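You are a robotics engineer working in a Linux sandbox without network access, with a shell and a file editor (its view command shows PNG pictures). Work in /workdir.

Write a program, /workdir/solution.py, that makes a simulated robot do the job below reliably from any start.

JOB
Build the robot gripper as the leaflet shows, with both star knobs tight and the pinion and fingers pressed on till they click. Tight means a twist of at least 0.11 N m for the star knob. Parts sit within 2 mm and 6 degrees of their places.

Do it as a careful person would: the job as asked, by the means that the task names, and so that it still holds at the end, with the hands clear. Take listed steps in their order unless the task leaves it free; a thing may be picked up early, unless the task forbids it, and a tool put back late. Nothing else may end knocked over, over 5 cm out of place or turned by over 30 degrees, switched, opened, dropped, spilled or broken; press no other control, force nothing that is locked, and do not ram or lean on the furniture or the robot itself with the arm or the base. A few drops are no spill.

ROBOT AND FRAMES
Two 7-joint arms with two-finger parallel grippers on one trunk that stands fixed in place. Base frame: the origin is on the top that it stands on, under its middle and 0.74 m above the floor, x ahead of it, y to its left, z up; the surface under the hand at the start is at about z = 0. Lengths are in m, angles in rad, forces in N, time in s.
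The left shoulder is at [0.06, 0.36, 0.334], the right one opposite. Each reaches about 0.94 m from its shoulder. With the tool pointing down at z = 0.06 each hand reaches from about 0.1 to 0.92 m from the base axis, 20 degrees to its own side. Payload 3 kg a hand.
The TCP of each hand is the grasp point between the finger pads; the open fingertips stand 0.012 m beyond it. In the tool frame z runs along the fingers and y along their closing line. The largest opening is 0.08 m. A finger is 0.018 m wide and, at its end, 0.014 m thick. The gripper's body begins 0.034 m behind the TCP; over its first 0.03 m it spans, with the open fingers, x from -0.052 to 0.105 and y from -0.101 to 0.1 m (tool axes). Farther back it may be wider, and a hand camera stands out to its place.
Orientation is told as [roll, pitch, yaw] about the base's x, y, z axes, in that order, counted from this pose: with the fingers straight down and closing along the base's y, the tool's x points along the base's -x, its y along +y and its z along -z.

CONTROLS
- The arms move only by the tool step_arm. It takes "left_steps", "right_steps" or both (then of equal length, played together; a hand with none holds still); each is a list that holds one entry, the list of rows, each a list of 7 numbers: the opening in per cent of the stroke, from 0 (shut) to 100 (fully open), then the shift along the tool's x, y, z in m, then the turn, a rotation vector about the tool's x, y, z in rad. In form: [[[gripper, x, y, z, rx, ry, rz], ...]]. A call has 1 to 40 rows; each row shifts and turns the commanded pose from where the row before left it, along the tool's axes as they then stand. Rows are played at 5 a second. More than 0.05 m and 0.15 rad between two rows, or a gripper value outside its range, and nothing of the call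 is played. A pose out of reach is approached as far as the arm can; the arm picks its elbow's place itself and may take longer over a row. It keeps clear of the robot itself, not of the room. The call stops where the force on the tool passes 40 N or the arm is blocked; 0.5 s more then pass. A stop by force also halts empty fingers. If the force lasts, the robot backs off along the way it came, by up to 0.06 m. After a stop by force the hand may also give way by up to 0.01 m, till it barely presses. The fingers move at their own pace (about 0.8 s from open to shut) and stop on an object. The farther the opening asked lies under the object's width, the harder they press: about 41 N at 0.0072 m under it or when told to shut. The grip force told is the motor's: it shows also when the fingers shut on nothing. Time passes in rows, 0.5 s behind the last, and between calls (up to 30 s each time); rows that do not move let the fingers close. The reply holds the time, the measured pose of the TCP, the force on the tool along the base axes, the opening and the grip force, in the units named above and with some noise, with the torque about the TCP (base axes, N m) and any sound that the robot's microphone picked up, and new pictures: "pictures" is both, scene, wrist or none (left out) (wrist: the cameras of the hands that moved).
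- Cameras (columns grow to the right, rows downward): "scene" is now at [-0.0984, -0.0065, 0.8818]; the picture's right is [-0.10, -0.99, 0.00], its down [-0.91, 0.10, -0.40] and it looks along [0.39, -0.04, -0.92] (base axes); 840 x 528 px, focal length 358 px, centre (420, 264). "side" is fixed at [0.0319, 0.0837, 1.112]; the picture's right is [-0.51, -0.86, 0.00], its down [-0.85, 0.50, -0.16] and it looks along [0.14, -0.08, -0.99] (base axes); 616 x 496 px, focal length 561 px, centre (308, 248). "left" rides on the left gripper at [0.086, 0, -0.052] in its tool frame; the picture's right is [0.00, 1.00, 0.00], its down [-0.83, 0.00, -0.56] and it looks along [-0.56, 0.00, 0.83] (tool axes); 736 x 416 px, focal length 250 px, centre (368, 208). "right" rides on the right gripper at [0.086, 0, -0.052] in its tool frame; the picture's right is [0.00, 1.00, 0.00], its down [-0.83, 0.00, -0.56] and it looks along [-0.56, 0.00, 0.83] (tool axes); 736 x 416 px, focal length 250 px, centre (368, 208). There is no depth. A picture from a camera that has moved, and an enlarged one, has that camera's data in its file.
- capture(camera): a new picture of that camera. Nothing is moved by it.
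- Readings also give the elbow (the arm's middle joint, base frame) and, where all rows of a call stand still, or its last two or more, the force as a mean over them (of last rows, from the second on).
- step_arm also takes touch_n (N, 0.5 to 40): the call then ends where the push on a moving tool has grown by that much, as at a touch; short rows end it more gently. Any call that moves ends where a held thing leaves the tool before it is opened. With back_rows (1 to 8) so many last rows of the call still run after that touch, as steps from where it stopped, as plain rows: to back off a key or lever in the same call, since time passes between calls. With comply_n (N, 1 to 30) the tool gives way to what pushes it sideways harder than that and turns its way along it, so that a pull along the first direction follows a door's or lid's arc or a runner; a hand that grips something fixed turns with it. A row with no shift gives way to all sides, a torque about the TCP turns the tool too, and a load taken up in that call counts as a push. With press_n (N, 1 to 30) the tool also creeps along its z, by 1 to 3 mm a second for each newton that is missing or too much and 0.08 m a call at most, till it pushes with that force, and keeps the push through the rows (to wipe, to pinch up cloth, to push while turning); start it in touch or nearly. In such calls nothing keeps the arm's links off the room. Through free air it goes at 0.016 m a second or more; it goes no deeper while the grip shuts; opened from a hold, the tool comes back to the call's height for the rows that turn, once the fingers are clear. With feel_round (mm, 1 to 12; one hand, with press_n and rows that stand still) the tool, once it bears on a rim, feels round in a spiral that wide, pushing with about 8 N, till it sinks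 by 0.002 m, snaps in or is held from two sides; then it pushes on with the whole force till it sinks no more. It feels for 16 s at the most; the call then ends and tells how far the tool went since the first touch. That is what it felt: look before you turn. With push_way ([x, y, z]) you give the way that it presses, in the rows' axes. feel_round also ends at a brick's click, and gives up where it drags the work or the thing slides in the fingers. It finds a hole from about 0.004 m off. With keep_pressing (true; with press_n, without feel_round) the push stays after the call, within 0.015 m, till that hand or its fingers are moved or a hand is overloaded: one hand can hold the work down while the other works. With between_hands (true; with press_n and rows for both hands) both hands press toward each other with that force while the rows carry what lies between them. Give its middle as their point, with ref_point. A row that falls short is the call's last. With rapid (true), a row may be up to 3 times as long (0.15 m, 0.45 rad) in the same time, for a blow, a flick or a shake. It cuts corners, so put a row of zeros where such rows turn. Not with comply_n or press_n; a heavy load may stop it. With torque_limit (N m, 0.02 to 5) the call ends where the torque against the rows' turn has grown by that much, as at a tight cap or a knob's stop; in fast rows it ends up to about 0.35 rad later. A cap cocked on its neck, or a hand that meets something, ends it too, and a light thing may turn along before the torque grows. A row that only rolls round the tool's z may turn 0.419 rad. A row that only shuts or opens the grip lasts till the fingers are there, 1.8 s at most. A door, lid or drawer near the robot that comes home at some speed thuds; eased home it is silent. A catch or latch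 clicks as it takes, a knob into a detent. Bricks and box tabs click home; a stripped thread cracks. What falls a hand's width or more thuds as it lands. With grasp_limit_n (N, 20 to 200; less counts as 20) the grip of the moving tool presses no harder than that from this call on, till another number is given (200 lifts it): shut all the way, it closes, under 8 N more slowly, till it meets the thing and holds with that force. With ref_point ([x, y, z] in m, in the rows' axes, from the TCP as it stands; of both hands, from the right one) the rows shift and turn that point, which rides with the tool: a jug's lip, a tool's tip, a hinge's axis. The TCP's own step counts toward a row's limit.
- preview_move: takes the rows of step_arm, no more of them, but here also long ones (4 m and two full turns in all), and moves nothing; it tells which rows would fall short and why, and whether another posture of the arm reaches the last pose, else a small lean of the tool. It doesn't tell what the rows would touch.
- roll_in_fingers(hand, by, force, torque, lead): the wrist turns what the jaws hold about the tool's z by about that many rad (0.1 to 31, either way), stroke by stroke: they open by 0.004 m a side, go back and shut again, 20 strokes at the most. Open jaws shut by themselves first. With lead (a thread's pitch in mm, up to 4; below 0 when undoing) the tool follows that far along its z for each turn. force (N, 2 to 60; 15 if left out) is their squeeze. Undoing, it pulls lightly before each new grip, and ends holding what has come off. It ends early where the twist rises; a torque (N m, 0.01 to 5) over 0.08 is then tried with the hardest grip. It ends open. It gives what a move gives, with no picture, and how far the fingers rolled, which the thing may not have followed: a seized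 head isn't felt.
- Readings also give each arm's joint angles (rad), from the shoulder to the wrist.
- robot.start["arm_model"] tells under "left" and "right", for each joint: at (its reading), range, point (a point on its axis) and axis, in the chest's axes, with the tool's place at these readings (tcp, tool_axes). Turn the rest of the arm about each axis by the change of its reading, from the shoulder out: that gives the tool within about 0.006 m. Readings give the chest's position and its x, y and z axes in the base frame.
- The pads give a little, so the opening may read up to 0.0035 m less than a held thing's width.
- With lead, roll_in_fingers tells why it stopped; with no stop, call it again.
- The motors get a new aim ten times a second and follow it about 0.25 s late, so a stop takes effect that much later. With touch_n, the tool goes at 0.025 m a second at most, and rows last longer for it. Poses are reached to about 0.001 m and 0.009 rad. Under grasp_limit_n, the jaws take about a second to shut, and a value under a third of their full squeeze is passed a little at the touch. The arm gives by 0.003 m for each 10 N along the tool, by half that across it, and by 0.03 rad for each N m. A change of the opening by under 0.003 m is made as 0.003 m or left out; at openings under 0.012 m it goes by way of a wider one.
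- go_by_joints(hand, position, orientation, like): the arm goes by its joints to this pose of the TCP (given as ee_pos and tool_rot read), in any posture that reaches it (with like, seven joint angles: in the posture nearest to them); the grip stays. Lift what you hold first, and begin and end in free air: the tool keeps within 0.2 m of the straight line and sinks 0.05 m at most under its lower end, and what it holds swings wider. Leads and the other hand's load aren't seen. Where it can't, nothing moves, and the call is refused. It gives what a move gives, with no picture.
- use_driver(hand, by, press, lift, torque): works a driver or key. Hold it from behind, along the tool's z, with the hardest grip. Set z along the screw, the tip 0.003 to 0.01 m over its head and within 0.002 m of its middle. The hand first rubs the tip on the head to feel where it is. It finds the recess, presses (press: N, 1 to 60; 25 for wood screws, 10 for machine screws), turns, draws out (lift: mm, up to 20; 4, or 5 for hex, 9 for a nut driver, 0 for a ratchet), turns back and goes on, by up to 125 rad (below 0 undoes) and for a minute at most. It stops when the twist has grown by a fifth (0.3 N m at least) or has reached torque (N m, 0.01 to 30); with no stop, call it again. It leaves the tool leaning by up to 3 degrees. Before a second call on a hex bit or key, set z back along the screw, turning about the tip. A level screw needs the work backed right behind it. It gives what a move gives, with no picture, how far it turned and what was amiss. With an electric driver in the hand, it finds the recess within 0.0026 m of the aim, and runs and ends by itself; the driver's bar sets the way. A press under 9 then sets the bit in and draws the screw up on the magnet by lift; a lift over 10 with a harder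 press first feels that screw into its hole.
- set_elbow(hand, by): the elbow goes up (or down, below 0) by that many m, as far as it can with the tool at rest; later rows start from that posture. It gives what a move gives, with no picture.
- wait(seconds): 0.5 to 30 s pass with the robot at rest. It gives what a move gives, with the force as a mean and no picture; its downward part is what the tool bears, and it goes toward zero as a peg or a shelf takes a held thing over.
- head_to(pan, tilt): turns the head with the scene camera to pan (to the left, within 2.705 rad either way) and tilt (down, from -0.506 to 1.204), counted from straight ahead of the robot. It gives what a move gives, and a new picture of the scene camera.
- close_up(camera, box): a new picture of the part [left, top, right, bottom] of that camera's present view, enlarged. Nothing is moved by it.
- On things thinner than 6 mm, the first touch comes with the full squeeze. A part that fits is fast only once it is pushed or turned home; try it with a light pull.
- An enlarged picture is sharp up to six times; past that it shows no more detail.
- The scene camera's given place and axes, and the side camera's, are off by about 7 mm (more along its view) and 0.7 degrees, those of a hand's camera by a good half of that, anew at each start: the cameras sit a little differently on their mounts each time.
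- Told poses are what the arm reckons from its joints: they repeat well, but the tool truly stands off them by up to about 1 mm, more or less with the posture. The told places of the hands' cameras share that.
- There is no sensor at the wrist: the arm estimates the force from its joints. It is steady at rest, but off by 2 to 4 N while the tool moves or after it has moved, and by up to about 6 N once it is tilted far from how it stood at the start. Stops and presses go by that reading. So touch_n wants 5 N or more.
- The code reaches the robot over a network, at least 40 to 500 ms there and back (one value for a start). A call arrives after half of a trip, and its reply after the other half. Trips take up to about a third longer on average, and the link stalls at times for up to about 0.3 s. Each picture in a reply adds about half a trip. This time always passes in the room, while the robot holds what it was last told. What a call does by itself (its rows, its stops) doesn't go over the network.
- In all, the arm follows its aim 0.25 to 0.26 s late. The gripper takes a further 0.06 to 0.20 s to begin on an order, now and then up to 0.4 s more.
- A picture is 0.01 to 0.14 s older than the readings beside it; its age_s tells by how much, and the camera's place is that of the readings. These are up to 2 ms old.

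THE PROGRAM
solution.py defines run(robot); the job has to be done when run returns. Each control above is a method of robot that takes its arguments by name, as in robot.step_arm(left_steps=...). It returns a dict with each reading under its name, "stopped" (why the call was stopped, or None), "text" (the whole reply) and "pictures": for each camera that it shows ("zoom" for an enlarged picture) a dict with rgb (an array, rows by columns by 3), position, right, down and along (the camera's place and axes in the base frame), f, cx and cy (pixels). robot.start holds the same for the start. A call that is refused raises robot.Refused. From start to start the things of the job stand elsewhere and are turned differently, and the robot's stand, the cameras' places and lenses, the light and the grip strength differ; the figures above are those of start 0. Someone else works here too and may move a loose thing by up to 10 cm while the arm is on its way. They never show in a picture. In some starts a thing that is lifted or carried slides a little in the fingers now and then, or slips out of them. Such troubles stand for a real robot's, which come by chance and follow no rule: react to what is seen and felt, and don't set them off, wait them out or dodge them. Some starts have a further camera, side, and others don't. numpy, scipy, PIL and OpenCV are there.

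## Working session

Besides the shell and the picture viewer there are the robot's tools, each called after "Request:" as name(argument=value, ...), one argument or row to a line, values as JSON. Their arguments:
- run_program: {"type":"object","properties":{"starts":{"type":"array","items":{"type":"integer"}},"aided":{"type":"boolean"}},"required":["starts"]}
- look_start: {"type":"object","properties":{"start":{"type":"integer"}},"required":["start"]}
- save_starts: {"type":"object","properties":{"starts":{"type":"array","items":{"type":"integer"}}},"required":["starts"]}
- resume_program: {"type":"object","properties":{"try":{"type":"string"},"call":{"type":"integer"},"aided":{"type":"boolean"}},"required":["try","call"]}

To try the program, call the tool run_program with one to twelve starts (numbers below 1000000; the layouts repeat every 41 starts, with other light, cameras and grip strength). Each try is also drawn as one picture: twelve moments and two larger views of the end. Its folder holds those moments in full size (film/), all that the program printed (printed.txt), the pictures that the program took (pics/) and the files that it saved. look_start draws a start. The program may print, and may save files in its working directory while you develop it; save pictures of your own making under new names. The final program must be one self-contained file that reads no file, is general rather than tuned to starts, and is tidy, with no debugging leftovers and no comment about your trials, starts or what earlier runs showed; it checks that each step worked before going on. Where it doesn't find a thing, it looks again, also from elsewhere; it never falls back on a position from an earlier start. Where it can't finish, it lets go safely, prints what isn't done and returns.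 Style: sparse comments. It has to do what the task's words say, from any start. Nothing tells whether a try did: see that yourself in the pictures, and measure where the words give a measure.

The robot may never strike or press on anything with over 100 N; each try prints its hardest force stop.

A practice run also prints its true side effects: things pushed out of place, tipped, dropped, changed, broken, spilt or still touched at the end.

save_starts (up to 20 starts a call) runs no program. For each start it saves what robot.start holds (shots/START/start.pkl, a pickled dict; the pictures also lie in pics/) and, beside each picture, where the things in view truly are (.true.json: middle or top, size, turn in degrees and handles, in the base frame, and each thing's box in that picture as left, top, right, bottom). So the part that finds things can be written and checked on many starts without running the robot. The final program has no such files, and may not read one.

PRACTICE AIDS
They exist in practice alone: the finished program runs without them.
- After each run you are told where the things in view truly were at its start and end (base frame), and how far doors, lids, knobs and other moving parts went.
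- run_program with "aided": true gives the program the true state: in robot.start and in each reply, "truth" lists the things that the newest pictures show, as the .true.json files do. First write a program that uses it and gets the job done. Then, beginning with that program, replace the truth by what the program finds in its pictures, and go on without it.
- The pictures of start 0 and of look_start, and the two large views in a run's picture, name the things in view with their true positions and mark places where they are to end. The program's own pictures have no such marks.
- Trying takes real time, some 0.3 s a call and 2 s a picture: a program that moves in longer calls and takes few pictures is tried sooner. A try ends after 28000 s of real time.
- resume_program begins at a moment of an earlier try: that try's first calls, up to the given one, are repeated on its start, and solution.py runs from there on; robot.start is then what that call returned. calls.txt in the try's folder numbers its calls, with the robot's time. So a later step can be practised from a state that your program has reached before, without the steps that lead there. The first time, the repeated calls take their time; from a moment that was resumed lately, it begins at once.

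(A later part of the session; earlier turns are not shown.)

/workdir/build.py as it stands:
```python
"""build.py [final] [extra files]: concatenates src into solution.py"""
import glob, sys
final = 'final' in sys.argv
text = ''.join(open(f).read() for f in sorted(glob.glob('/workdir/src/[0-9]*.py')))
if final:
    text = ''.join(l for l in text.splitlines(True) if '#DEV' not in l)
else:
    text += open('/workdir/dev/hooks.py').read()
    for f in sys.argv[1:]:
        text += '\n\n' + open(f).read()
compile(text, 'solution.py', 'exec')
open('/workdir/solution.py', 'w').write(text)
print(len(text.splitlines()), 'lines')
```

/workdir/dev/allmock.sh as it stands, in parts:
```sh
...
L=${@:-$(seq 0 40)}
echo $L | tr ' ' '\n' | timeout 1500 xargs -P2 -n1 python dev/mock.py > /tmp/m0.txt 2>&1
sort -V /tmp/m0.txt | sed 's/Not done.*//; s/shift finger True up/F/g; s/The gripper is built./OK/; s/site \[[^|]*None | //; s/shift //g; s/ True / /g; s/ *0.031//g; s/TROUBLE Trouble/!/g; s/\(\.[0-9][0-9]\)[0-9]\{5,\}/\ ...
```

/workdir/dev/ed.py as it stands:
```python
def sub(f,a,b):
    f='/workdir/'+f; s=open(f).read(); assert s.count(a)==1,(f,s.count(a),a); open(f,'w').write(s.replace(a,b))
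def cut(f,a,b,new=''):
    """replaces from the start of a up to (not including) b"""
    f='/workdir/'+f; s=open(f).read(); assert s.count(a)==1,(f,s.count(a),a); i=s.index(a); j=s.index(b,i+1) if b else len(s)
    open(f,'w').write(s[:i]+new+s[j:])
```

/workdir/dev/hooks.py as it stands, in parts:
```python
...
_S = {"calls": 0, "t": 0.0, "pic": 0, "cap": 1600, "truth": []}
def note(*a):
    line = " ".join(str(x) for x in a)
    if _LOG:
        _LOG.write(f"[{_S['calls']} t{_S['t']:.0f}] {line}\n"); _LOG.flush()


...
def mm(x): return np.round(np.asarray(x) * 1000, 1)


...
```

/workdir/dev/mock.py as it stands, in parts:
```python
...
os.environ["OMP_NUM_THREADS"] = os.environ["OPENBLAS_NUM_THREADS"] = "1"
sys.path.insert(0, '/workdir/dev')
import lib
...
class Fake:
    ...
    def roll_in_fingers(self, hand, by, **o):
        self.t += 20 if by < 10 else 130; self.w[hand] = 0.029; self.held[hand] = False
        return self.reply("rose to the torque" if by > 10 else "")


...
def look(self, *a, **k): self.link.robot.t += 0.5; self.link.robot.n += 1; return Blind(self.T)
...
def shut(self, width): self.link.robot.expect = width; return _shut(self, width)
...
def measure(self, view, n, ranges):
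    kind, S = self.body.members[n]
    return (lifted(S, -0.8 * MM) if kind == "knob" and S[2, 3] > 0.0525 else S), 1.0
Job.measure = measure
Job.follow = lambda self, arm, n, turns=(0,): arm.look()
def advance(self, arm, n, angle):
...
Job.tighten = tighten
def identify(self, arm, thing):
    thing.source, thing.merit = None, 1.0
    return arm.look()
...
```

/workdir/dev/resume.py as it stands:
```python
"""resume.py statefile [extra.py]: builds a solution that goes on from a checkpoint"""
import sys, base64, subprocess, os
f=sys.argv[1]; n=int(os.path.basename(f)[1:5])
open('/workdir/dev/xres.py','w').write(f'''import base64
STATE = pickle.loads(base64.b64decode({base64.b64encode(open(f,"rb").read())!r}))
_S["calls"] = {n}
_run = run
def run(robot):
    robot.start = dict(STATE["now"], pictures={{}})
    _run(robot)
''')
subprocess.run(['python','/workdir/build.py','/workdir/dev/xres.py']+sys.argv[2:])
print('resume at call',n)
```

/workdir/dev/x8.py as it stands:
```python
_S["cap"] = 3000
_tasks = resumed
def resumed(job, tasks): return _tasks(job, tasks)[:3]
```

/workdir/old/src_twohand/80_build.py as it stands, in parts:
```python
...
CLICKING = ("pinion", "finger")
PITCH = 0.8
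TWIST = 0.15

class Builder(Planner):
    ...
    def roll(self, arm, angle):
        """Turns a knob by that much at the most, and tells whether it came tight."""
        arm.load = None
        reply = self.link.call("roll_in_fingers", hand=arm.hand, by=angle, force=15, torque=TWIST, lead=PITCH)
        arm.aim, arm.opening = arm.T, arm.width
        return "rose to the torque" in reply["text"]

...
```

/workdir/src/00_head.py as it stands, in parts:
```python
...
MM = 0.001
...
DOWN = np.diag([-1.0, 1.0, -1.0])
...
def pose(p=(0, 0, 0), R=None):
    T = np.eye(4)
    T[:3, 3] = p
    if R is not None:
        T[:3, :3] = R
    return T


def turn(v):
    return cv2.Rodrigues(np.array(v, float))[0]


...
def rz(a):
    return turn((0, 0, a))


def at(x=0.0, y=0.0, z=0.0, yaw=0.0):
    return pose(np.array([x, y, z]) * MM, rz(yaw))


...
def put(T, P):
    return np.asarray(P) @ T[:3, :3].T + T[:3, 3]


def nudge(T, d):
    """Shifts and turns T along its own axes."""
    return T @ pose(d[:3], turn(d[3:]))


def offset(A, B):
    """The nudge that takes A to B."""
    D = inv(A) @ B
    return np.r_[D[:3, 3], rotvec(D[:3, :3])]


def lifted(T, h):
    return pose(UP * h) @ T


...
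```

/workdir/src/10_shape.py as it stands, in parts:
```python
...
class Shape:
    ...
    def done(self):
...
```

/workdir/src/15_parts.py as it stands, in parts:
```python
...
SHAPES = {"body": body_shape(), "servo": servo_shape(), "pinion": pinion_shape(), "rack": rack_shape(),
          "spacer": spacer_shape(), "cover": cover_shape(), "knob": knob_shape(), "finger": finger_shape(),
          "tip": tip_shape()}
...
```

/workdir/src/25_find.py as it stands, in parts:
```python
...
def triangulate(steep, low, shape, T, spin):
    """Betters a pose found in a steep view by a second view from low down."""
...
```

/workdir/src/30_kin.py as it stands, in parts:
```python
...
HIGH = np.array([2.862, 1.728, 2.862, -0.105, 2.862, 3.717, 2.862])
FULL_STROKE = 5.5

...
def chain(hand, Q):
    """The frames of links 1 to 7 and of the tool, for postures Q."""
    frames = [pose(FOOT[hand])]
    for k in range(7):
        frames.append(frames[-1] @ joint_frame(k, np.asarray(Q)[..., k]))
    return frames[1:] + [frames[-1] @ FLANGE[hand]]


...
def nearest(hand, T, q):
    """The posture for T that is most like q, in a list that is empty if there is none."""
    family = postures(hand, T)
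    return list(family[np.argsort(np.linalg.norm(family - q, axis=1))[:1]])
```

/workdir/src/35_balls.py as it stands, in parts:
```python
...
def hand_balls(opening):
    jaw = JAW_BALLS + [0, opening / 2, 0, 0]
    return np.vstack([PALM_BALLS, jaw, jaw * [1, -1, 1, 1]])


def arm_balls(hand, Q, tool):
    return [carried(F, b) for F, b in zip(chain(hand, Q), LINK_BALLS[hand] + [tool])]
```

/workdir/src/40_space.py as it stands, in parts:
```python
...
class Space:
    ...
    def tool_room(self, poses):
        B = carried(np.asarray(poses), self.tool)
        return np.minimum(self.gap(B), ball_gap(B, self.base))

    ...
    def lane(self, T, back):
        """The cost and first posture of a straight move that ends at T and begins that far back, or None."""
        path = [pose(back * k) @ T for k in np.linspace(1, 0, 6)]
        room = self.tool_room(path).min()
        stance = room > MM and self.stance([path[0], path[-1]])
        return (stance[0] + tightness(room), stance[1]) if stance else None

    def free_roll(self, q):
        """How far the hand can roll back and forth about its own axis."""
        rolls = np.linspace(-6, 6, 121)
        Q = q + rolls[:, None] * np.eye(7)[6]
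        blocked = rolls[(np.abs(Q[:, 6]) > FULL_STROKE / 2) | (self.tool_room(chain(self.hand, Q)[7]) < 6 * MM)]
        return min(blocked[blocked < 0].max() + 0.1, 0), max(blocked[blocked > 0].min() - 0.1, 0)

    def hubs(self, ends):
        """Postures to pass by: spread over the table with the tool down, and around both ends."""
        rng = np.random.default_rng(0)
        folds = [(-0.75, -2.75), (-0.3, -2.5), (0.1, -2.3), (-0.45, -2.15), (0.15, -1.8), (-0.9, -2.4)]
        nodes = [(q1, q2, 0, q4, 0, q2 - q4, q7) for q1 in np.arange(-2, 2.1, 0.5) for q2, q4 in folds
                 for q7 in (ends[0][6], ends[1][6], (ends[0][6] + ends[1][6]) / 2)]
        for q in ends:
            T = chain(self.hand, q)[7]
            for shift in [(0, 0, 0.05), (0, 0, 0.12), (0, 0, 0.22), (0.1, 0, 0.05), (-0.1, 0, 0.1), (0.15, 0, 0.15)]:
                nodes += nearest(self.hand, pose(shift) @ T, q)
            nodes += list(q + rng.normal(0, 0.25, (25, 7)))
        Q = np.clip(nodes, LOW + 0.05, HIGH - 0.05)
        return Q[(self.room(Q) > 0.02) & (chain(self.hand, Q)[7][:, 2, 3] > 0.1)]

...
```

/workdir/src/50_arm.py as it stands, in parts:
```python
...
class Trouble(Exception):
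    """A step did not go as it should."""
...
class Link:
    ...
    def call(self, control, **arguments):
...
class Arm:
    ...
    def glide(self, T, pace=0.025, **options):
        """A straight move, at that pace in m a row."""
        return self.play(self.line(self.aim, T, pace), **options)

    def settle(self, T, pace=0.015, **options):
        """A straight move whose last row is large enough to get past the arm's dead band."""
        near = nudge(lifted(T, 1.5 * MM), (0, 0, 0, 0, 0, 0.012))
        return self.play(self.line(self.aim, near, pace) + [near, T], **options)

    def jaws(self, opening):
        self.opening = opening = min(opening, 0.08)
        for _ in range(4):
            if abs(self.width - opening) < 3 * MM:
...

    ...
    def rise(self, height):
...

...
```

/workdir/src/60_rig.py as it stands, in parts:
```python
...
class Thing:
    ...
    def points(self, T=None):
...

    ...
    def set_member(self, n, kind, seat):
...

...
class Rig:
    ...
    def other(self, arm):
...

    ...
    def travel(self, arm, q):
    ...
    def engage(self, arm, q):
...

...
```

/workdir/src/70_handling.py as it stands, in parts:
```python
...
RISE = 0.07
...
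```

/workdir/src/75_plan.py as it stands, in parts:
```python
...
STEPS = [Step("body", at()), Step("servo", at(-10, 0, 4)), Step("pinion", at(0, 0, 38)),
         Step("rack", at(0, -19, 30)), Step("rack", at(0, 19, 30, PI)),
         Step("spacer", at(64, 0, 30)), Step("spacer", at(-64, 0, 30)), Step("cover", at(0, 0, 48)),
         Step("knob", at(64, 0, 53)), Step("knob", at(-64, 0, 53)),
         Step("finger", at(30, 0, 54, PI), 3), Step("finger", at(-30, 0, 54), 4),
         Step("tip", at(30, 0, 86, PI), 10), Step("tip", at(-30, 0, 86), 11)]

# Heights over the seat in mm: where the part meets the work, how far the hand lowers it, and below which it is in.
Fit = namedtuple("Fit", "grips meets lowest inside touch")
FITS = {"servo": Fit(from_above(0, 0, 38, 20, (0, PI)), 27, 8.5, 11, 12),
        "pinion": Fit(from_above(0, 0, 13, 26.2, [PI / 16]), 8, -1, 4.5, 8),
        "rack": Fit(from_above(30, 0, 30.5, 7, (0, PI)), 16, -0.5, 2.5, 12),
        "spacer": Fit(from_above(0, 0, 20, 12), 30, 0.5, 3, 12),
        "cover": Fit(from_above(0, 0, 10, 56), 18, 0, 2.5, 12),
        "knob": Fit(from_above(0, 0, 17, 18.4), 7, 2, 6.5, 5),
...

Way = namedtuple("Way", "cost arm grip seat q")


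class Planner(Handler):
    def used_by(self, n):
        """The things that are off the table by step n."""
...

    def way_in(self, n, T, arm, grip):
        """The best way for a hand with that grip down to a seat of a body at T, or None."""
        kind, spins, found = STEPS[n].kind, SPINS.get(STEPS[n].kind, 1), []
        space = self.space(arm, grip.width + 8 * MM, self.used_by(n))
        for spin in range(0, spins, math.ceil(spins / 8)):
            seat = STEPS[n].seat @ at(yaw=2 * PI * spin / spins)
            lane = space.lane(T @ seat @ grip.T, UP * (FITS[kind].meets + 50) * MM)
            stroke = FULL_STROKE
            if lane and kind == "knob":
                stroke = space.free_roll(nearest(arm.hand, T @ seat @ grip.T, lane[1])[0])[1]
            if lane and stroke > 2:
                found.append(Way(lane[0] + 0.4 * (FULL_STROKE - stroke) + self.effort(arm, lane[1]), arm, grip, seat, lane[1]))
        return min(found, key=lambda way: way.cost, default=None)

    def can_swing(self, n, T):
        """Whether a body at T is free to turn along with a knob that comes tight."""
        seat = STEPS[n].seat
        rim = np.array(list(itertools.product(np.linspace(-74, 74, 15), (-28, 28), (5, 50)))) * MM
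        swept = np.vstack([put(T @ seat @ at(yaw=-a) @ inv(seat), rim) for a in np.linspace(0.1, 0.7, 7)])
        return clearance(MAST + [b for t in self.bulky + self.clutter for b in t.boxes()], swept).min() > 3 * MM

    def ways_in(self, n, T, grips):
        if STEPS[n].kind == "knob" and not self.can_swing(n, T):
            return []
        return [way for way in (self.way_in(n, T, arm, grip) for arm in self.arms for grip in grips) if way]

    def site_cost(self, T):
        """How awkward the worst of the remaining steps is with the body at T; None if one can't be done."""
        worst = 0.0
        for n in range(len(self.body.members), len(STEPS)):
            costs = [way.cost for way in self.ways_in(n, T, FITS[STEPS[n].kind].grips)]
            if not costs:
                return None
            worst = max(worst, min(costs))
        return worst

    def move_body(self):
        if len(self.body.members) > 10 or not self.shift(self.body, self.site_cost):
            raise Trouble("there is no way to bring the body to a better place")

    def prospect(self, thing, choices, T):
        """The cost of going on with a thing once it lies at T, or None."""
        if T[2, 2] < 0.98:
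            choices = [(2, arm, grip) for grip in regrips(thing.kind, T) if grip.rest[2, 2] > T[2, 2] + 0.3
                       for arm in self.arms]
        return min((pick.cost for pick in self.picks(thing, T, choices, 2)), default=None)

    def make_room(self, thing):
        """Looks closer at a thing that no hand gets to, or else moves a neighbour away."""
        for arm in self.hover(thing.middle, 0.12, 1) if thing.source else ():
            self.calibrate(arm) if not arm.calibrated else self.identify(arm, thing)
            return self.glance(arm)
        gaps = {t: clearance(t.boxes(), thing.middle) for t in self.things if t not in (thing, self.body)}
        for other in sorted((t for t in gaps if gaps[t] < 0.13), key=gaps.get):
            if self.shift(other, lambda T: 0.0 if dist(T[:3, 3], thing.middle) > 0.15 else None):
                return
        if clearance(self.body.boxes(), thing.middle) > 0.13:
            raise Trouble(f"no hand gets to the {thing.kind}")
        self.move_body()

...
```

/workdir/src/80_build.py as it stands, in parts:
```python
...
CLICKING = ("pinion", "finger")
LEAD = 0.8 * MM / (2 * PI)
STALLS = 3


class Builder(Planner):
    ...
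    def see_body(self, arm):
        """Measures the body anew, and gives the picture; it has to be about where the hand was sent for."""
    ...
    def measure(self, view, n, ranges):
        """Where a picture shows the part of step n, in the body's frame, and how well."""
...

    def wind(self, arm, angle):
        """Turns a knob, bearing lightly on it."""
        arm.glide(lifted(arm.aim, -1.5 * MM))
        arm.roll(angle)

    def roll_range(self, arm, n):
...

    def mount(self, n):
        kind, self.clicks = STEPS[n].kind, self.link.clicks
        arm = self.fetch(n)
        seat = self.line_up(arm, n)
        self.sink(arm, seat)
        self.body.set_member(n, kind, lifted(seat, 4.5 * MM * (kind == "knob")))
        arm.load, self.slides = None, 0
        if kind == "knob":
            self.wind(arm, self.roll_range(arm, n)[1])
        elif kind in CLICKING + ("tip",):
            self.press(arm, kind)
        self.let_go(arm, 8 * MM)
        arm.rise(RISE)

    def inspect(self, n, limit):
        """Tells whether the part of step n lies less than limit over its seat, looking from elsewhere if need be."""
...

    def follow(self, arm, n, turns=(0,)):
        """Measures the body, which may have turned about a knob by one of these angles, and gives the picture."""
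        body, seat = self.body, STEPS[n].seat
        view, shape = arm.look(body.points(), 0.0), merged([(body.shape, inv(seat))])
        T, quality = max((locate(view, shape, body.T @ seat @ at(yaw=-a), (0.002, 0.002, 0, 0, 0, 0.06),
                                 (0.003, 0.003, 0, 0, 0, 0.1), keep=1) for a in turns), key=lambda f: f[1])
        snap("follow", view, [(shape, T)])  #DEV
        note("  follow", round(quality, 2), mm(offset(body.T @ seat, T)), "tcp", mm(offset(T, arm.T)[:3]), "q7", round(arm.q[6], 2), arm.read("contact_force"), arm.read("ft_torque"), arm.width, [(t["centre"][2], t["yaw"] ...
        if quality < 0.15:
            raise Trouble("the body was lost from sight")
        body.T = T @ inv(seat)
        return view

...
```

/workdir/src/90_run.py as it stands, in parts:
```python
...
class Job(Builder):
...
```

```bash
cd /workdir && mkdir -p old/onehand && cp src/75_plan.py src/80_build.py old/onehand/ && cat > /tmp/e.py <<'EOF'
import sys; sys.path.insert(0,'/workdir/dev')
from ed import *
cut('src/80_build.py', '    def follow(self, arm, n, turns=(0,)):', None, '''    def twist(self, arm, n, start, angle, torque):
        """Rolls a knob from that pose of the hand over its seat, and tells whether the twist rose to the torque."""
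        body, seat = self.body, STEPS[n].seat
        height = max(body.members[n][1][2, 3] - seat[2, 3], 0)
        if arm.settle(lifted(body.T @ start, height), 0.01)["stopped"]:
            raise Trouble("the jaws don't get round the knob")
        before = arm.T  #DEV
        reply = self.link.call("roll_in_fingers", hand=arm.hand, by=angle, force=15, torque=torque, lead=PITCH)
        arm.aim = arm.T
        arm.jaws(0.028)
        view = arm.look(put(body.T @ seat, SHAPES["knob"].corners), 0.012)
        S, quality = self.measure(view, n, (0, 0, 0.003, 0, 0, PI / 6))
        note("  twist", angle, torque, reply["stopped"], mm(offset(before, arm.T)), np.round(arm.q, 2), [(t["centre"][2], t["yaw"]) for t in _S["truth"] if t["name"] in ("star knob", "gripper body") and t["centre"][2] > 0.02])  #DEV
        if quality > 0.2:
            body.set_member(n, "knob", S)
        return "rose to the torque" in reply["text"]

    def tighten(self, n):
        """Screws a knob down while the other hand keeps the body from turning."""
        body, team = self.body, self.team(n, self.body.T)
        if not team:
            self.move_body()
            raise Trouble("the hands didn't get to the knob together")
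        arm, holder = team.arm, self.other(team.arm)
        arm.jaws(0.028)
        holder.jaws(0.075)
        self.engage(arm, team.q)
        self.see_body(arm)
        self.travel(holder, team.holder_q)
        if holder.glide(body.T @ team.hold, 0.005, touch_n=12)["stopped"] or not holder.shut(0.056):
            raise Trouble("the other hand doesn't get hold of the cover")
        steep = self.see_body(arm)
        if arm.glide(lifted(body.T @ team.start, 0.018), 0.005, touch_n=12)["stopped"]:
            raise Trouble("something is in the way over the knob")
        body.T, _ = triangulate(steep, arm.look(body.points(), 0.0), body.shape, body.T, body.spin)
        tight = any(self.twist(arm, n, team.start, 12, 0.14) for _ in range(7))
        self.twist(arm, n, team.start, 1.5, 0.18)
        arm.rise(RISE)
        holder.jaws(0.075)
        holder.glide(nudge(holder.aim, (0, 0, -HOLD_LANE, 0, 0, 0)))
        if not tight or not self.inspect(n, 1.2 * MM):
            raise Trouble("the knob doesn't come down tight on the cover")
''')
sub('src/80_build.py', 'LEAD = 0.8 * MM / (2 * PI)\nSTALLS = 3\n', 'PITCH = 0.8\n')
cut('src/80_build.py', '    def wind(self, arm, angle):', '    def mount(self, n):', '''    def wind(self, arm, n):
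        """Starts a knob on its thread, bearing lightly on it."""
        arm.glide(lifted(arm.aim, -1.5 * MM))
        arm.roll(self.space(arm, 0.027, self.used_by(n)).free_roll(arm.q))

''')
sub('src/80_build.py', "self.wind(arm, self.roll_range(arm, n)[1])", "self.wind(arm, n)")
cut('src/40_space.py', '    def free_roll(self, q):', '    def hubs', '''    def free_roll(self, q):
        """How far the hand can roll on about its own axis."""
        rolls = np.linspace(0.1, FULL_STROKE, 30)
        Q = q + rolls[:, None] * np.eye(7)[6]
        blocked = (Q[:, 6] > 2.5) | (self.tool_room(chain(self.hand, Q)[7]) < 6 * MM)
        return rolls[blocked].min(initial=FULL_STROKE) - 0.1

''')
sub('src/30_kin.py', 'FULL_STROKE = 5.5', 'FULL_STROKE = 3.2')
sub('src/75_plan.py', "lane[1])[0])[1]", "lane[1])[0])")
cut('src/75_plan.py', '    def can_swing(self, n, T):', '    def move_body', '''    def ways_in(self, n, T, grips):
        return [way for way in (self.way_in(n, T, arm, grip) for arm in self.arms for grip in grips) if way]

    def team(self, n, T):
        """The best way for one hand to roll a knob of a body at T while the other holds the far end, or None."""
        end, skip, options, teams = at(yaw=PI * (STEPS[n].seat[0, 3] < 0)), self.used_by(n), [], []
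        for arm in self.arms:
            space = self.space(arm, 0.03, skip)
            for start in (end @ at(64, 0, 71, yaw) @ pose(R=DOWN) for yaw in np.arange(12) * PI / 6):
                path = [lifted(T @ start, RISE)] + [T @ start @ at(yaw=a) for a in ROLLS]
                stance = space.tool_room(path).min() > 6 * MM and space.stance([path[0], *path[1::2]])
                options += [(*stance, arm, start, path)] if stance else []
        for cost, q, arm, start, path in sorted(options, key=lambda o: o[0]):
            if any(team.cost < cost + 0.5 for team in teams):
                break
            Q = [p for S, a in zip(path, (0, *ROLLS)) for p in nearest(arm.hand, S, q + a * np.eye(7)[6])]
            beside = [balls.reshape(-1, 4) for balls in arm_balls(arm.hand, np.array(Q), hand_balls(0.03))]
            space = self.space(self.other(arm), 0.075, skip, beside)
            lanes = [(space.lane(T @ end @ H, -HOLD_LANE * (T @ end @ H)[:3, 2]), end @ H) for H in HOLDS]
            teams += [Team(cost + lane[0], arm, start, q, hold, lane[1]) for lane, hold in lanes if lane]
        return min(teams, key=lambda team: team.cost, default=None)

    def site_cost(self, T):
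        """How awkward the worst of the remaining steps is with the body at T; None if one can't be done."""
        worst = 0.0
        for n in range(len(self.body.members), len(STEPS)):
            costs = [way.cost for way in self.ways_in(n, T, FITS[STEPS[n].kind].grips)]
            if not costs:
                return None
            worst = max(worst, min(costs))
        for n in KNOBS[max(len(self.body.members) - 1 - KNOBS[0], 0):]:
            team = self.team(n, T)
            if not team:
                return None
            worst = max(worst, team.cost)
        return worst

''')
sub('src/75_plan.py', '''Way = namedtuple("Way", "cost arm grip seat q")
''', '''# How one hand holds the cover while the other rolls the knob at its +x end to and fro.
HOLDS = [at(-66, 0, 50) @ pose(R=turn((0, -math.radians(tilt), 0)) @ rz(side) @ DOWN)
         for side, tilts in ((PI, (55, 65, 75)), (0, (25, 35, 45))) for tilt in tilts]
HOLD_LANE = 0.05
ROLLS = np.linspace(0, 1.6, 5)

Way = namedtuple("Way", "cost arm grip seat q")
Team = namedtuple("Team", "cost arm start q hold holder_q")
''')
sub('src/75_plan.py', '''
# Heights over the seat''', '''KNOBS = [n for n, step in enumerate(STEPS) if step.kind == "knob"]

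# Heights over the seat''')
cut('dev/mock.py', "Job.follow = lambda", "def identify", '')
sub('dev/mock.py', '''self.t += 20 if by < 10 else 130; self.w[hand] = 0.029; self.held[hand] = False
        return self.reply("rose to the torque" if by > 10 else "")''', '''self.t += 3 * by; self.w[hand] = 0.027; self.held[hand] = False; self.rolls = getattr(self, "rolls", 0) + (by > 10)
        return self.reply("rose to the torque" if self.rolls % 4 == 0 else "")''')
sub('dev/mock.py', 'lifted(S, -0.8 * MM) if kind == "knob" and S[2, 3] > 0.0525', 'lifted(S, -1.0 * MM) if kind == "knob" and S[2, 3] > 0.0535')
EOF
python /tmp/e.py && python build.py && python dev/mock.py 9 5 25 16; cat > dev/x9.py <<'EOF'
_twist = Job.twist
def twist(self, arm, n, start, angle, torque):
    if not _S.get("probed"):
        _S["probed"] = True
        for a in (0.4, 1.2, 2.0, 3.5): _twist(self, arm, n, start, a, torque)
    return _twist(self, arm, n, start, angle, torque)
Job.twist = twist
EOF
```

```text
2237 lines
L9 calls 367 t 877 short 0 cpu 14 | site [0.243 0.012 0.031] -1.38 3.268357351250864 | shift finger True up [0.36 0.19] 4s | shift finger True up [ 0.24 -0.21] 3s | The gripper is built.
L5 calls 211 t 340 short 0 cpu 36 | site [0.392 0.094 0.031] 0.17 None | shift body True  [0.36 0.06] 6s | site [0.36  0.06  0.031] 1.57 0.8889173536094179 | shift rack True  [0.38 0.34] 1s | TROUBLE Trouble('the right arm finds no free way')  | Stopped, since the right arm finds no free way. Not done: tightening a knob, fitting a knob, tightening a knob, fitting a finger, fitting a finger, fi
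L25 calls 393 t 932 short 0 cpu 24 | site [ 0.403 -0.102  0.031] -0.09 None | shift body True  [0.4  0.18] 7s | site [0.4   0.18  0.031] -1.57 0.88931375093995 | shift finger True up [ 0.28 -0.07] 4s | shift finger True up [ 0.29 -0.2 ] 6s | The gripper is built.
L16 calls 403 t 948 short 0 cpu 19 | site [ 0.32  -0.05   0.031] -1.57 1.2123824077694825 | shift knob True  [0.34 0.14] 3s | shift finger True up [ 0.2  -0.21] 4s | shift finger True  [0.34 0.14] 3s | shift finger True up [0.35 0.16] 4s | The gripper is built.
```

```bash
cd /workdir && python dev/resume.py runs/024_start9/c0205_knob.state dev/x8.py dev/x9.py
```

```text
2260 lines
resume at call 205
```

Request:
resume_program(
  try="024_start9",
  call=205,
  aided=true,
)

```text
start 9: the program ran to its end; ended at 923 s after 120 calls; force stops 0; side effects: none; picture: runs/029_start9/film.png
truly, at the start (base frame, m): gripper body middle [0.243, 0.012, 0.03], turned -79.0 degrees; servo middle [0.229, -0.132, 0.021], turned -112.0 degrees; slotted cover middle [0.375, -0.235, 0.015], turned -90.0 degrees; toothed rack middle [0.355, 0.159, 0.018], turned -17.0 degrees; spacer middle [0.373, -0.138, 0.009], turned 131.0 degrees; finger tip middle [0.431, 0.013, 0.014], turned -82.0 degrees; toothed rack middle [0.357, 0.028, 0.018], turned 163.0 degrees; spacer middle [0.167, -0.04, 0.009], turned 55.0 degrees; finger tip middle [0.127, -0.135, 0.014], turned -105.0 degrees; pinion middle [0.11, 0.116, 0.004], turned -64.0 degrees; star knob middle [0.272, 0.214, 0.007], turned -11.0 degrees; gripper finger middle [0.35, -0.086, 0.007], turned -66.0 degrees; star knob middle [0.285, -0.096, 0.007], turned -100.0 degrees; gripper finger middle [0.226, -0.246, 0.007], turned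 24.0 degrees; leaflet middle [0.577, -0.082, 0.133], turned -89.0 degrees; thumb nut middle [0.25, 0.46, 0.007], turned -90.0 degrees
truly, at the end (base frame, m): gripper body middle [0.244, 0.01, 0.03], turned -86.0 degrees; servo middle [0.242, 0.02, 0.025], turned -86.0 degrees; slotted cover middle [0.244, 0.01, 0.05], turned -86.0 degrees; toothed rack middle [0.226, 0.008, 0.048], turned -86.0 degrees; spacer middle [0.248, -0.054, 0.039], turned 167.0 degrees; finger tip middle [0.431, 0.013, 0.014], turned -82.0 degrees; toothed rack middle [0.261, 0.012, 0.048], turned 94.0 degrees; finger tip middle [0.127, -0.135, 0.014], turned -105.0 degrees; star knob middle [0.239, 0.074, 0.059], turned 139.0 degrees; gripper finger middle [0.35, -0.086, 0.007], turned -66.0 degrees; star knob middle [0.248, -0.054, 0.059], turned 114.0 degrees; gripper finger middle [0.226, -0.246, 0.007], turned 24.0 degrees; carton of orange filament middle [0.41, -0.526, 0.105], turned -85.0 degrees; carton of grey filament middle [0.41, -0.52, 0.035], turned -92.0 degrees; gearbox cover middle [0.35, 0.575, 0.012], turned -85.0 degrees; thumb nut middle [0.25, 0.52, 0.007], turned -90.0 degrees
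[258] TROUBLE Lost("the knob isn't where it was") 
[258] search knob [0.267 0.215 0.   ]
The gripper is built.
```

```bash
cd /workdir; grep -v "rows \|identify" runs/029_start9/log.txt | sed 's/ 0\.  */ 0 /g; s/  */ /g' | cut -c1-280 | head -90
```

```text
[207 t0] ## tightening a knob
[210 t362] swing left [ 0.27 0.23 -1.08 -2.57 0.74 2.26 2.22] miss 0.015 0.9 
[211 t367] swing left [ 0.7 -0.45 0 -2.35 0 1.4 -0.8 ] miss 0.003 0.7 
[212 t370] swing right [ 0.02 -0.3 0.14 -2.6 0.05 2.05 0.15] miss 0.005 0.3 
[213 t372] swing right [ 0.72 -0.15 0.31 -2.84 0.11 2.69 -0.5 ] miss 0.013 0.8 
[215 t376] swing left [ 0.87 0.09 -0.7 -2.47 -1.14 2.11 -0.12] miss 0.175 1.0 
[216 t378] swing left [ 1.04 0.62 -1.4 -2.6 -2.28 2.82 0.56] miss 0.07 0.5 
[217 t380] swing left [ 1.16 1.11 -1.07 -2.87 -2.27 2.89 0.15] miss 0.076 1.2 
[222 t390] low 0.36 [ 0 0. 0 0. 0 -1.2] joint [ 0.1 -0.2 0.2 0 0. 0.2]
[224 t398] > roll_in_fingers {'hand': 'right', 'by': 0.4, 'force': 15, 'torque': 0.14, 'lead': 0.8} fingers rolled: 0.401 | strokes: 1
[225 t398] member knob 0.32 [ 0 0. 3.3 0 0. 274.3]
[225 t398] twist 0.4 0.14 None [ 0 -0.2 0.1 1.2 -0.4 398. ] [ 0.74 0.11 0.23 -2.82 -0.12 2.93 0.06] [(0.03, -83.0), (0.064, 18.0)]
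[227 t409] > roll_in_fingers {'hand': 'right', 'by': 1.2, 'force': 15, 'torque': 0.14, 'lead': 0.8} fingers rolled: 1.204 | strokes: 2
[228 t409] member knob 0.38 [ 0 0. 3. 0 0. 78.3]
[228 t409] twist 1.2 0.14 None [ -0.1 -0.3 0.1 -2.4 0 1204. ] [ 0.74 0.11 0.23 -2.83 -0.12 2.93 0.86] [(0.03, -83.0), (0.063, -51.0)]
[230 t424] > roll_in_fingers {'hand': 'right', 'by': 2.0, 'force': 15, 'torque': 0.14, 'lead': 0.8} fingers rolled: 2.007 | strokes: 2
[231 t424] member knob 0.28 [ 0 0. 3.4 0 0. 203.4]
[231 t424] twist 2.0 0.14 None [ 0.3 -0.2 0.3 -4. -0. 2000. ] [ 0.83 0.1 0.16 -2.83 -0.07 2.93 1.61] [(0.03, -83.0), (0.063, -166.0)]
[234 t453] > roll_in_fingers {'hand': 'right', 'by': 3.5, 'force': 15, 'torque': 0.14, 'lead': 0.8} fingers rolled: 3.491 | strokes: 3
[235 t453] member knob 0.41 [ 0 0. 2.2 0 0. -262.5]
[235 t453] twist 3.5 0.14 None [ 0.7 0 0.4 0.7 -4. 349. ] [ 0.51 0.13 0.44 -2.83 -0.25 2.94 0.09] [(0.03, -83.0), (0.063, -7.0)]
[237 t497] > roll_in_fingers {'hand': 'right', 'by': 12, 'force': 15, 'torque': 0.14, 'lead': 0.8} fingers rolled: 12.008 | strokes: 5
[238 t497] member knob 0.23 [ 0 0. 1.7 0 0. -583.4]
[238 t497] twist 12 0.14 None [ 1.6 -0.1 2.1 9.2 7.7 2580. ] [ 0.82 0.12 0.16 -2.83 -0.11 2.94 2.23] [(0.03, -83.0), (0.061, 26.0)]
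[241 t551] > roll_in_fingers {'hand': 'right', 'by': 12, 'force': 15, 'torque': 0.14, 'lead': 0.8} fingers rolled: 12.008 | strokes: 5
[242 t551] member knob 0.25 [ 0 0. 0.3 0 0. -854.8]
[242 t551] twist 12 0.14 None [ -0.3 -0.5 2.1 6.4 2.8 2581. ] [ 0.78 0.11 0.19 -2.83 -0.13 2.94 2.24] [(0.03, -83.0), (0.06, 60.0)]
[245 t597] > roll_in_fingers {'hand': 'right', 'by': 12, 'force': 15, 'torque': 0.14, 'lead': 0.8} fingers rolled: 4.294 | strokes: 4 | stopped: the twist at the wrist rose to the torque asked for
[246 t597] member knob 0.39 [ 0 0. -1.6 0 0. -817.5]
[246 t597] twist 12 0.14 the twist at the wrist rose to the torque asked for [ -0.8 0.2 1. 3. -0.9 1194. ] [ 0.55 0.13 0.4 -2.83 -0.25 2.94 0.95] [(0.03, -84.0), (0.059, 140.0)]
[248 t612] > roll_in_fingers {'hand': 'right', 'by': 1.5, 'force': 15, 'torque': 0.18, 'lead': 0.8} fingers rolled: 1.501 | strokes: 2
[249 t612] member knob 0.41 [ 0 0. -1.7 0 0. -1235.1]
[249 t612] twist 1.5 0.18 None [ 0.3 -0.3 0.1 -0. -3.2 1496. ] [ 0.59 0.12 0.36 -2.83 -0.22 2.94 1.22] [(0.03, -84.0), (0.059, 114.0)]
[251 t616] > step_arm {} heard: snap
[253 t617] member knob 0.62 [ -0.5 0.9 -1.9 0 0. -1253.4]
[253 t617] ## fitting a knob
[254 t621] swing left [ 1.22 0.89 -1.12 -2.69 -1.84 2.53 0.43] miss 0.019 0.3 
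[255 t623] swing left [ 0.97 0.23 -0.56 -2.52 -0.92 1.97 -0.18] miss 0.035 1.1 
[256 t626] swing left [ 0.7 -0.45 0 -2.35 0 1.4 -0.8 ] miss 0.018 0.9 
[257 t628] swing right [ 0.99 0.56 0.24 -1.98 -0.22 2.52 0.75] miss 0.028 0.7 
[258 t628] TROUBLE Lost("the knob isn't where it was") 
[258 t628] search knob [0.267 0.215 0 ]
[259 t631] swing right [ 0.99 0.26 0.23 -1.97 -0.08 2.23 -0.05] miss 0.033 0.7 
[262 t633] seen knob 0.49 [0.253 0.306 0.007] up [-0. -0. 1.] -163
[263 t633] seen knob 0.51 [0.253 0.306 0.007] up [-0. -0. 1.] -163
[265 t641] swing right [ 0.7 0.64 0.59 -1.9 -0.48 2.37 -0.14] miss 0.005 0.1 
[266 t642] swing right [ 0.66 0.84 0.66 -1.67 -0.65 2.28 0 ] miss 0.017 0.2 
[269 t647] low 0.52 [0.3 0.5 0 0. 0 2.4] joint [ 0.5 -0.1 0.3 0 0. 2.5]
[271 t649] shut knob 0.0186 0.4 [ 0.1 0.5 0 0. -0. 4.9] hold [-0.3 -0.2 0.7 -4.2 0.5 6.2]
[273 t654] swing right [ 0.86 0.15 0.31 -2.51 -0.1 2.65 -0.7 ] miss 0.038 0.3 
[276 t658] held knob 0.4 0.43 0.1 [-0.2 -0. 0.1 -0.2 12. 0.8] w 0.0186
[277 t658] low 0.48 [ 0.2 0.1 0 0. 0 -0.6] joint [ 0 0. -0.1 0 0. -0.2]
[279 t664] > step_arm {'touch_n': 5} stopped in row 7 (right hand): the force on the tool changed by as much as was asked; the commanded pose now lies on the row's line, as far along as the tool got
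[279 t664] in knob 0 0 [ 0.3 -0.2 5.7 0.8 2.5 2. ] [-0.6 0.1 0.9]
[284 t670] member knob 0.6 [ 0.4 1.1 2.8 -0. -0. -1812.3]
[284 t670] ## tightening a knob
[287 t678] swing right [ 0.76 -0.07 -0.2 -2.45 0.05 2.21 1.72] miss 0.025 0.4 
[288 t680] swing right [ 0.03 -0.26 -0.1 -2.4 0.02 1.8 1.26] miss 0.004 0.5 
[289 t683] swing right [-0.7 -0.45 0 -2.35 0 1.4 0.8 ] miss 0.021 0.5 
[290 t686] swing left [-0.04 -0.34 -0.13 -2.64 -0.07 2.05 -0.5 ] miss 0.003 0.4 
[291 t688] swing left [-0.77 -0.23 -0.28 -2.92 -0.14 2.7 -0.2 ] miss 0.014 0.6 
[293 t691] swing right [-0.46 -0.18 0.35 -2.67 0.87 1.68 0.57] miss 0.013 0.7 
[294 t694] swing right [-0.24 0.1 0.73 -2.99 1.74 1.96 0.34] miss 0.012 0.6 
[295 t695] swing right [-0.2 0.47 0.47 -2.86 1.8 2.01 0.6 ] miss 0.01 0.6 
[300 t704] low 0.38 [-0.2 -0.9 0 0. 0 -2.2] joint [-0.1 -0. 0.5 0 0. -1.3]
[302 t747] > roll_in_fingers {'hand': 'left', 'by': 12, 'force': 15, 'torque': 0.14, 'lead': 0.8} fingers rolled: 12.008 | strokes: 5
[303 t747] member knob 0.42 [ 0 0. 4.6 -0. -0. -2289.5]
[303 t747] twist 12 0.14 None [ 0.9 -1.3 -0.1 -11.6 5.5 2576.2] [ 0.08 0.13 -0.95 -2.89 0.54 2.94 1.9 ] [(0.03, -86.0), (0.062, -129.0), (0.059, 113.0)]
[306 t800] > roll_in_fingers {'hand': 'left', 'by': 12, 'force': 15, 'torque': 0.14, 'lead': 0.8} fingers rolled: 12.008 | strokes: 5
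[307 t800] member knob 0.36 [ -0. 0 3.1 -0. -0. -2667. ]
[307 t800] twist 12 0.14 None [ 0 -0.3 0.6 -5.7 2.2 2572.2] [ 0.08 0.1 -0.98 -2.9 0.42 2.94 1.97] [(0.03, -86.0), (0.061, -95.0), (0.059, 114.0)]
[310 t853] > roll_in_fingers {'hand': 'left', 'by': 12, 'force': 15, 'torque': 0.14, 'lead': 0.8} fingers rolled: 12.008 | strokes: 5
[311 t853] member knob 0.34 [ -0. 0 0.8 0 0. 3074. ]
[311 t853] twist 12 0.14 None [ -0.2 -0.2 1.2 -7.9 19.9 2584.1] [ 0.09 0.12 -0.96 -2.88 0.56 2.93 1.87] [(0.03, -86.0), (0.059, -62.0), (0.059, 114.0)]
[314 t893] > roll_in_fingers {'hand': 'left', 'by': 12, 'force': 15, 'torque': 0.14, 'lead': 0.8} fingers rolled: 3.735 | strokes: 4 | stopped: the twist at the wrist rose to the torque asked for
[315 t893] member knob 0.29 [ -0. 0 -0.5 0 0. 2833.4]
[315 t893] twist 12 0.14 the twist at the wrist rose to the torque asked for [ -0.3 0.2 -0.2 -3.5 -2.2 672. ] [-0.21 0.08 -0.72 -2.9 0.28 2.96 0.17] [(0.03, -85.0), (0.059, 157.0), (0.059, 114.0)]
[317 t907] > roll_in_fingers {'hand': 'left', 'by': 1.5, 'force': 15, 'torque': 0.18, 'lead': 0.8} fingers rolled: 1.501 | strokes: 2
[318 t907] member knob 0.26 [ -0. 0 0.5 0 0. 2562.8]
[318 t907] twist 1.5 0.18 None [ 1. -1.4 -0.8 -3.2 4.8 1494. ] [-0.07 0.13 -0.8 -2.88 0.51 2.95 0.82] [(0.03, -86.0), (0.059, 139.0), (0.059, 114.0)]
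[322 t912] member knob 0.57 [ -1.6 -0.6 -0.2 0 0. 2349.1]
[323 t918] swing left [ 0.7 -0.45 0 -2.35 0 1.4 -0.8 ] miss 0.009 0.5 
[324 t920] swing right [-0.19 0.1 0.53 -2.88 1.5 1.4 0.73] miss 0.01 0.4 
[325 t923] swing right [-0.7 -0.45 0 -2.35 0 1.4 0.8 ] miss 0.009 0.1 
```

View /workdir/runs/029_start9/film.png

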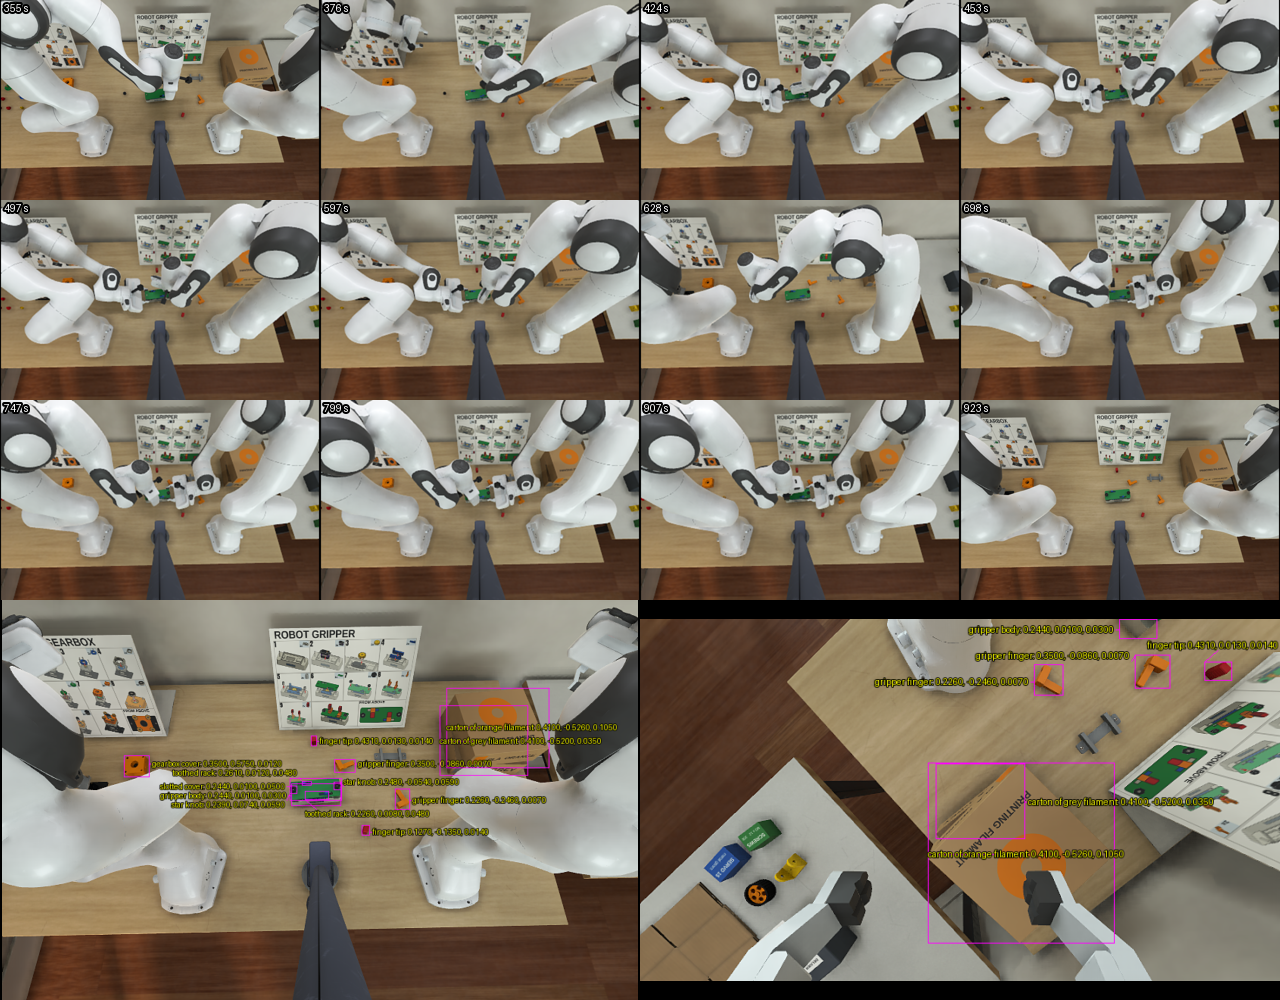

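```bash
cd /workdir && ls && wc -l src/* && cat build.py && ls dev | head -100
```

```text
build.py
dev
mont2.py
montage.py
old
pics
runs
shots
solution.py
src
start0
truth.py
v
    85 src/00_head.py
   119 src/10_shape.py
   123 src/15_parts.py
   173 src/20_fit.py
   211 src/25_find.py
    68 src/30_kin.py
    40 src/35_balls.py
   156 src/40_space.py
   176 src/50_arm.py
   114 src/60_rig.py
   210 src/65_scout.py
   237 src/70_handling.py
   141 src/75_plan.py
   222 src/80_build.py
    88 src/90_run.py
  2163 total
"""build.py [final] [extra files]: concatenates src into solution.py"""
import glob, sys
final = 'final' in sys.argv
text = ''.join(open(f).read() for f in sorted(glob.glob('/workdir/src/[0-9]*.py')))
if final:
    text = ''.join(l for l in text.splitlines(True) if '#DEV' not in l)
else:
    text += open('/workdir/dev/hooks.py').read()
    for f in sys.argv[1:]:
        text += '\n\n' + open(f).read()
compile(text, 'solution.py', 'exec')
open('/workdir/solution.py', 'w').write(text)
print(len(text.splitlines()), 'lines')
allmock.sh
base.py
body.pkl
body2.pkl
diag.py
ed.py
hooks.py
lib.py
mock.py
pmodels.py
probe_data.pkl
resume.py
st.py
state66.pkl
t1.py
t10.py
t11.py
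t12.py
t13.py
t14.py
t15.py
t16.py
t17.py
t18.py
t19.py
t2.py
t20.py
t21.py
t22.py
t23.py
t24.py
t25.py
t26.py
t3.py
t30.py
t31.py
t32.py
t33.py
t34.py
t35.py
t36.py
t37.py
t38.py
t39.py
t4.py
t40.py
t5.py
t6.py
t7.py
t8.py
t9.py
tr.py
tri.py
util.py
x0.py
x1.py
x2.py
x3.py
x4.py
x4s.py
x5.py
x6.py
x7.py
x8.py
x9.py
xres.py
```

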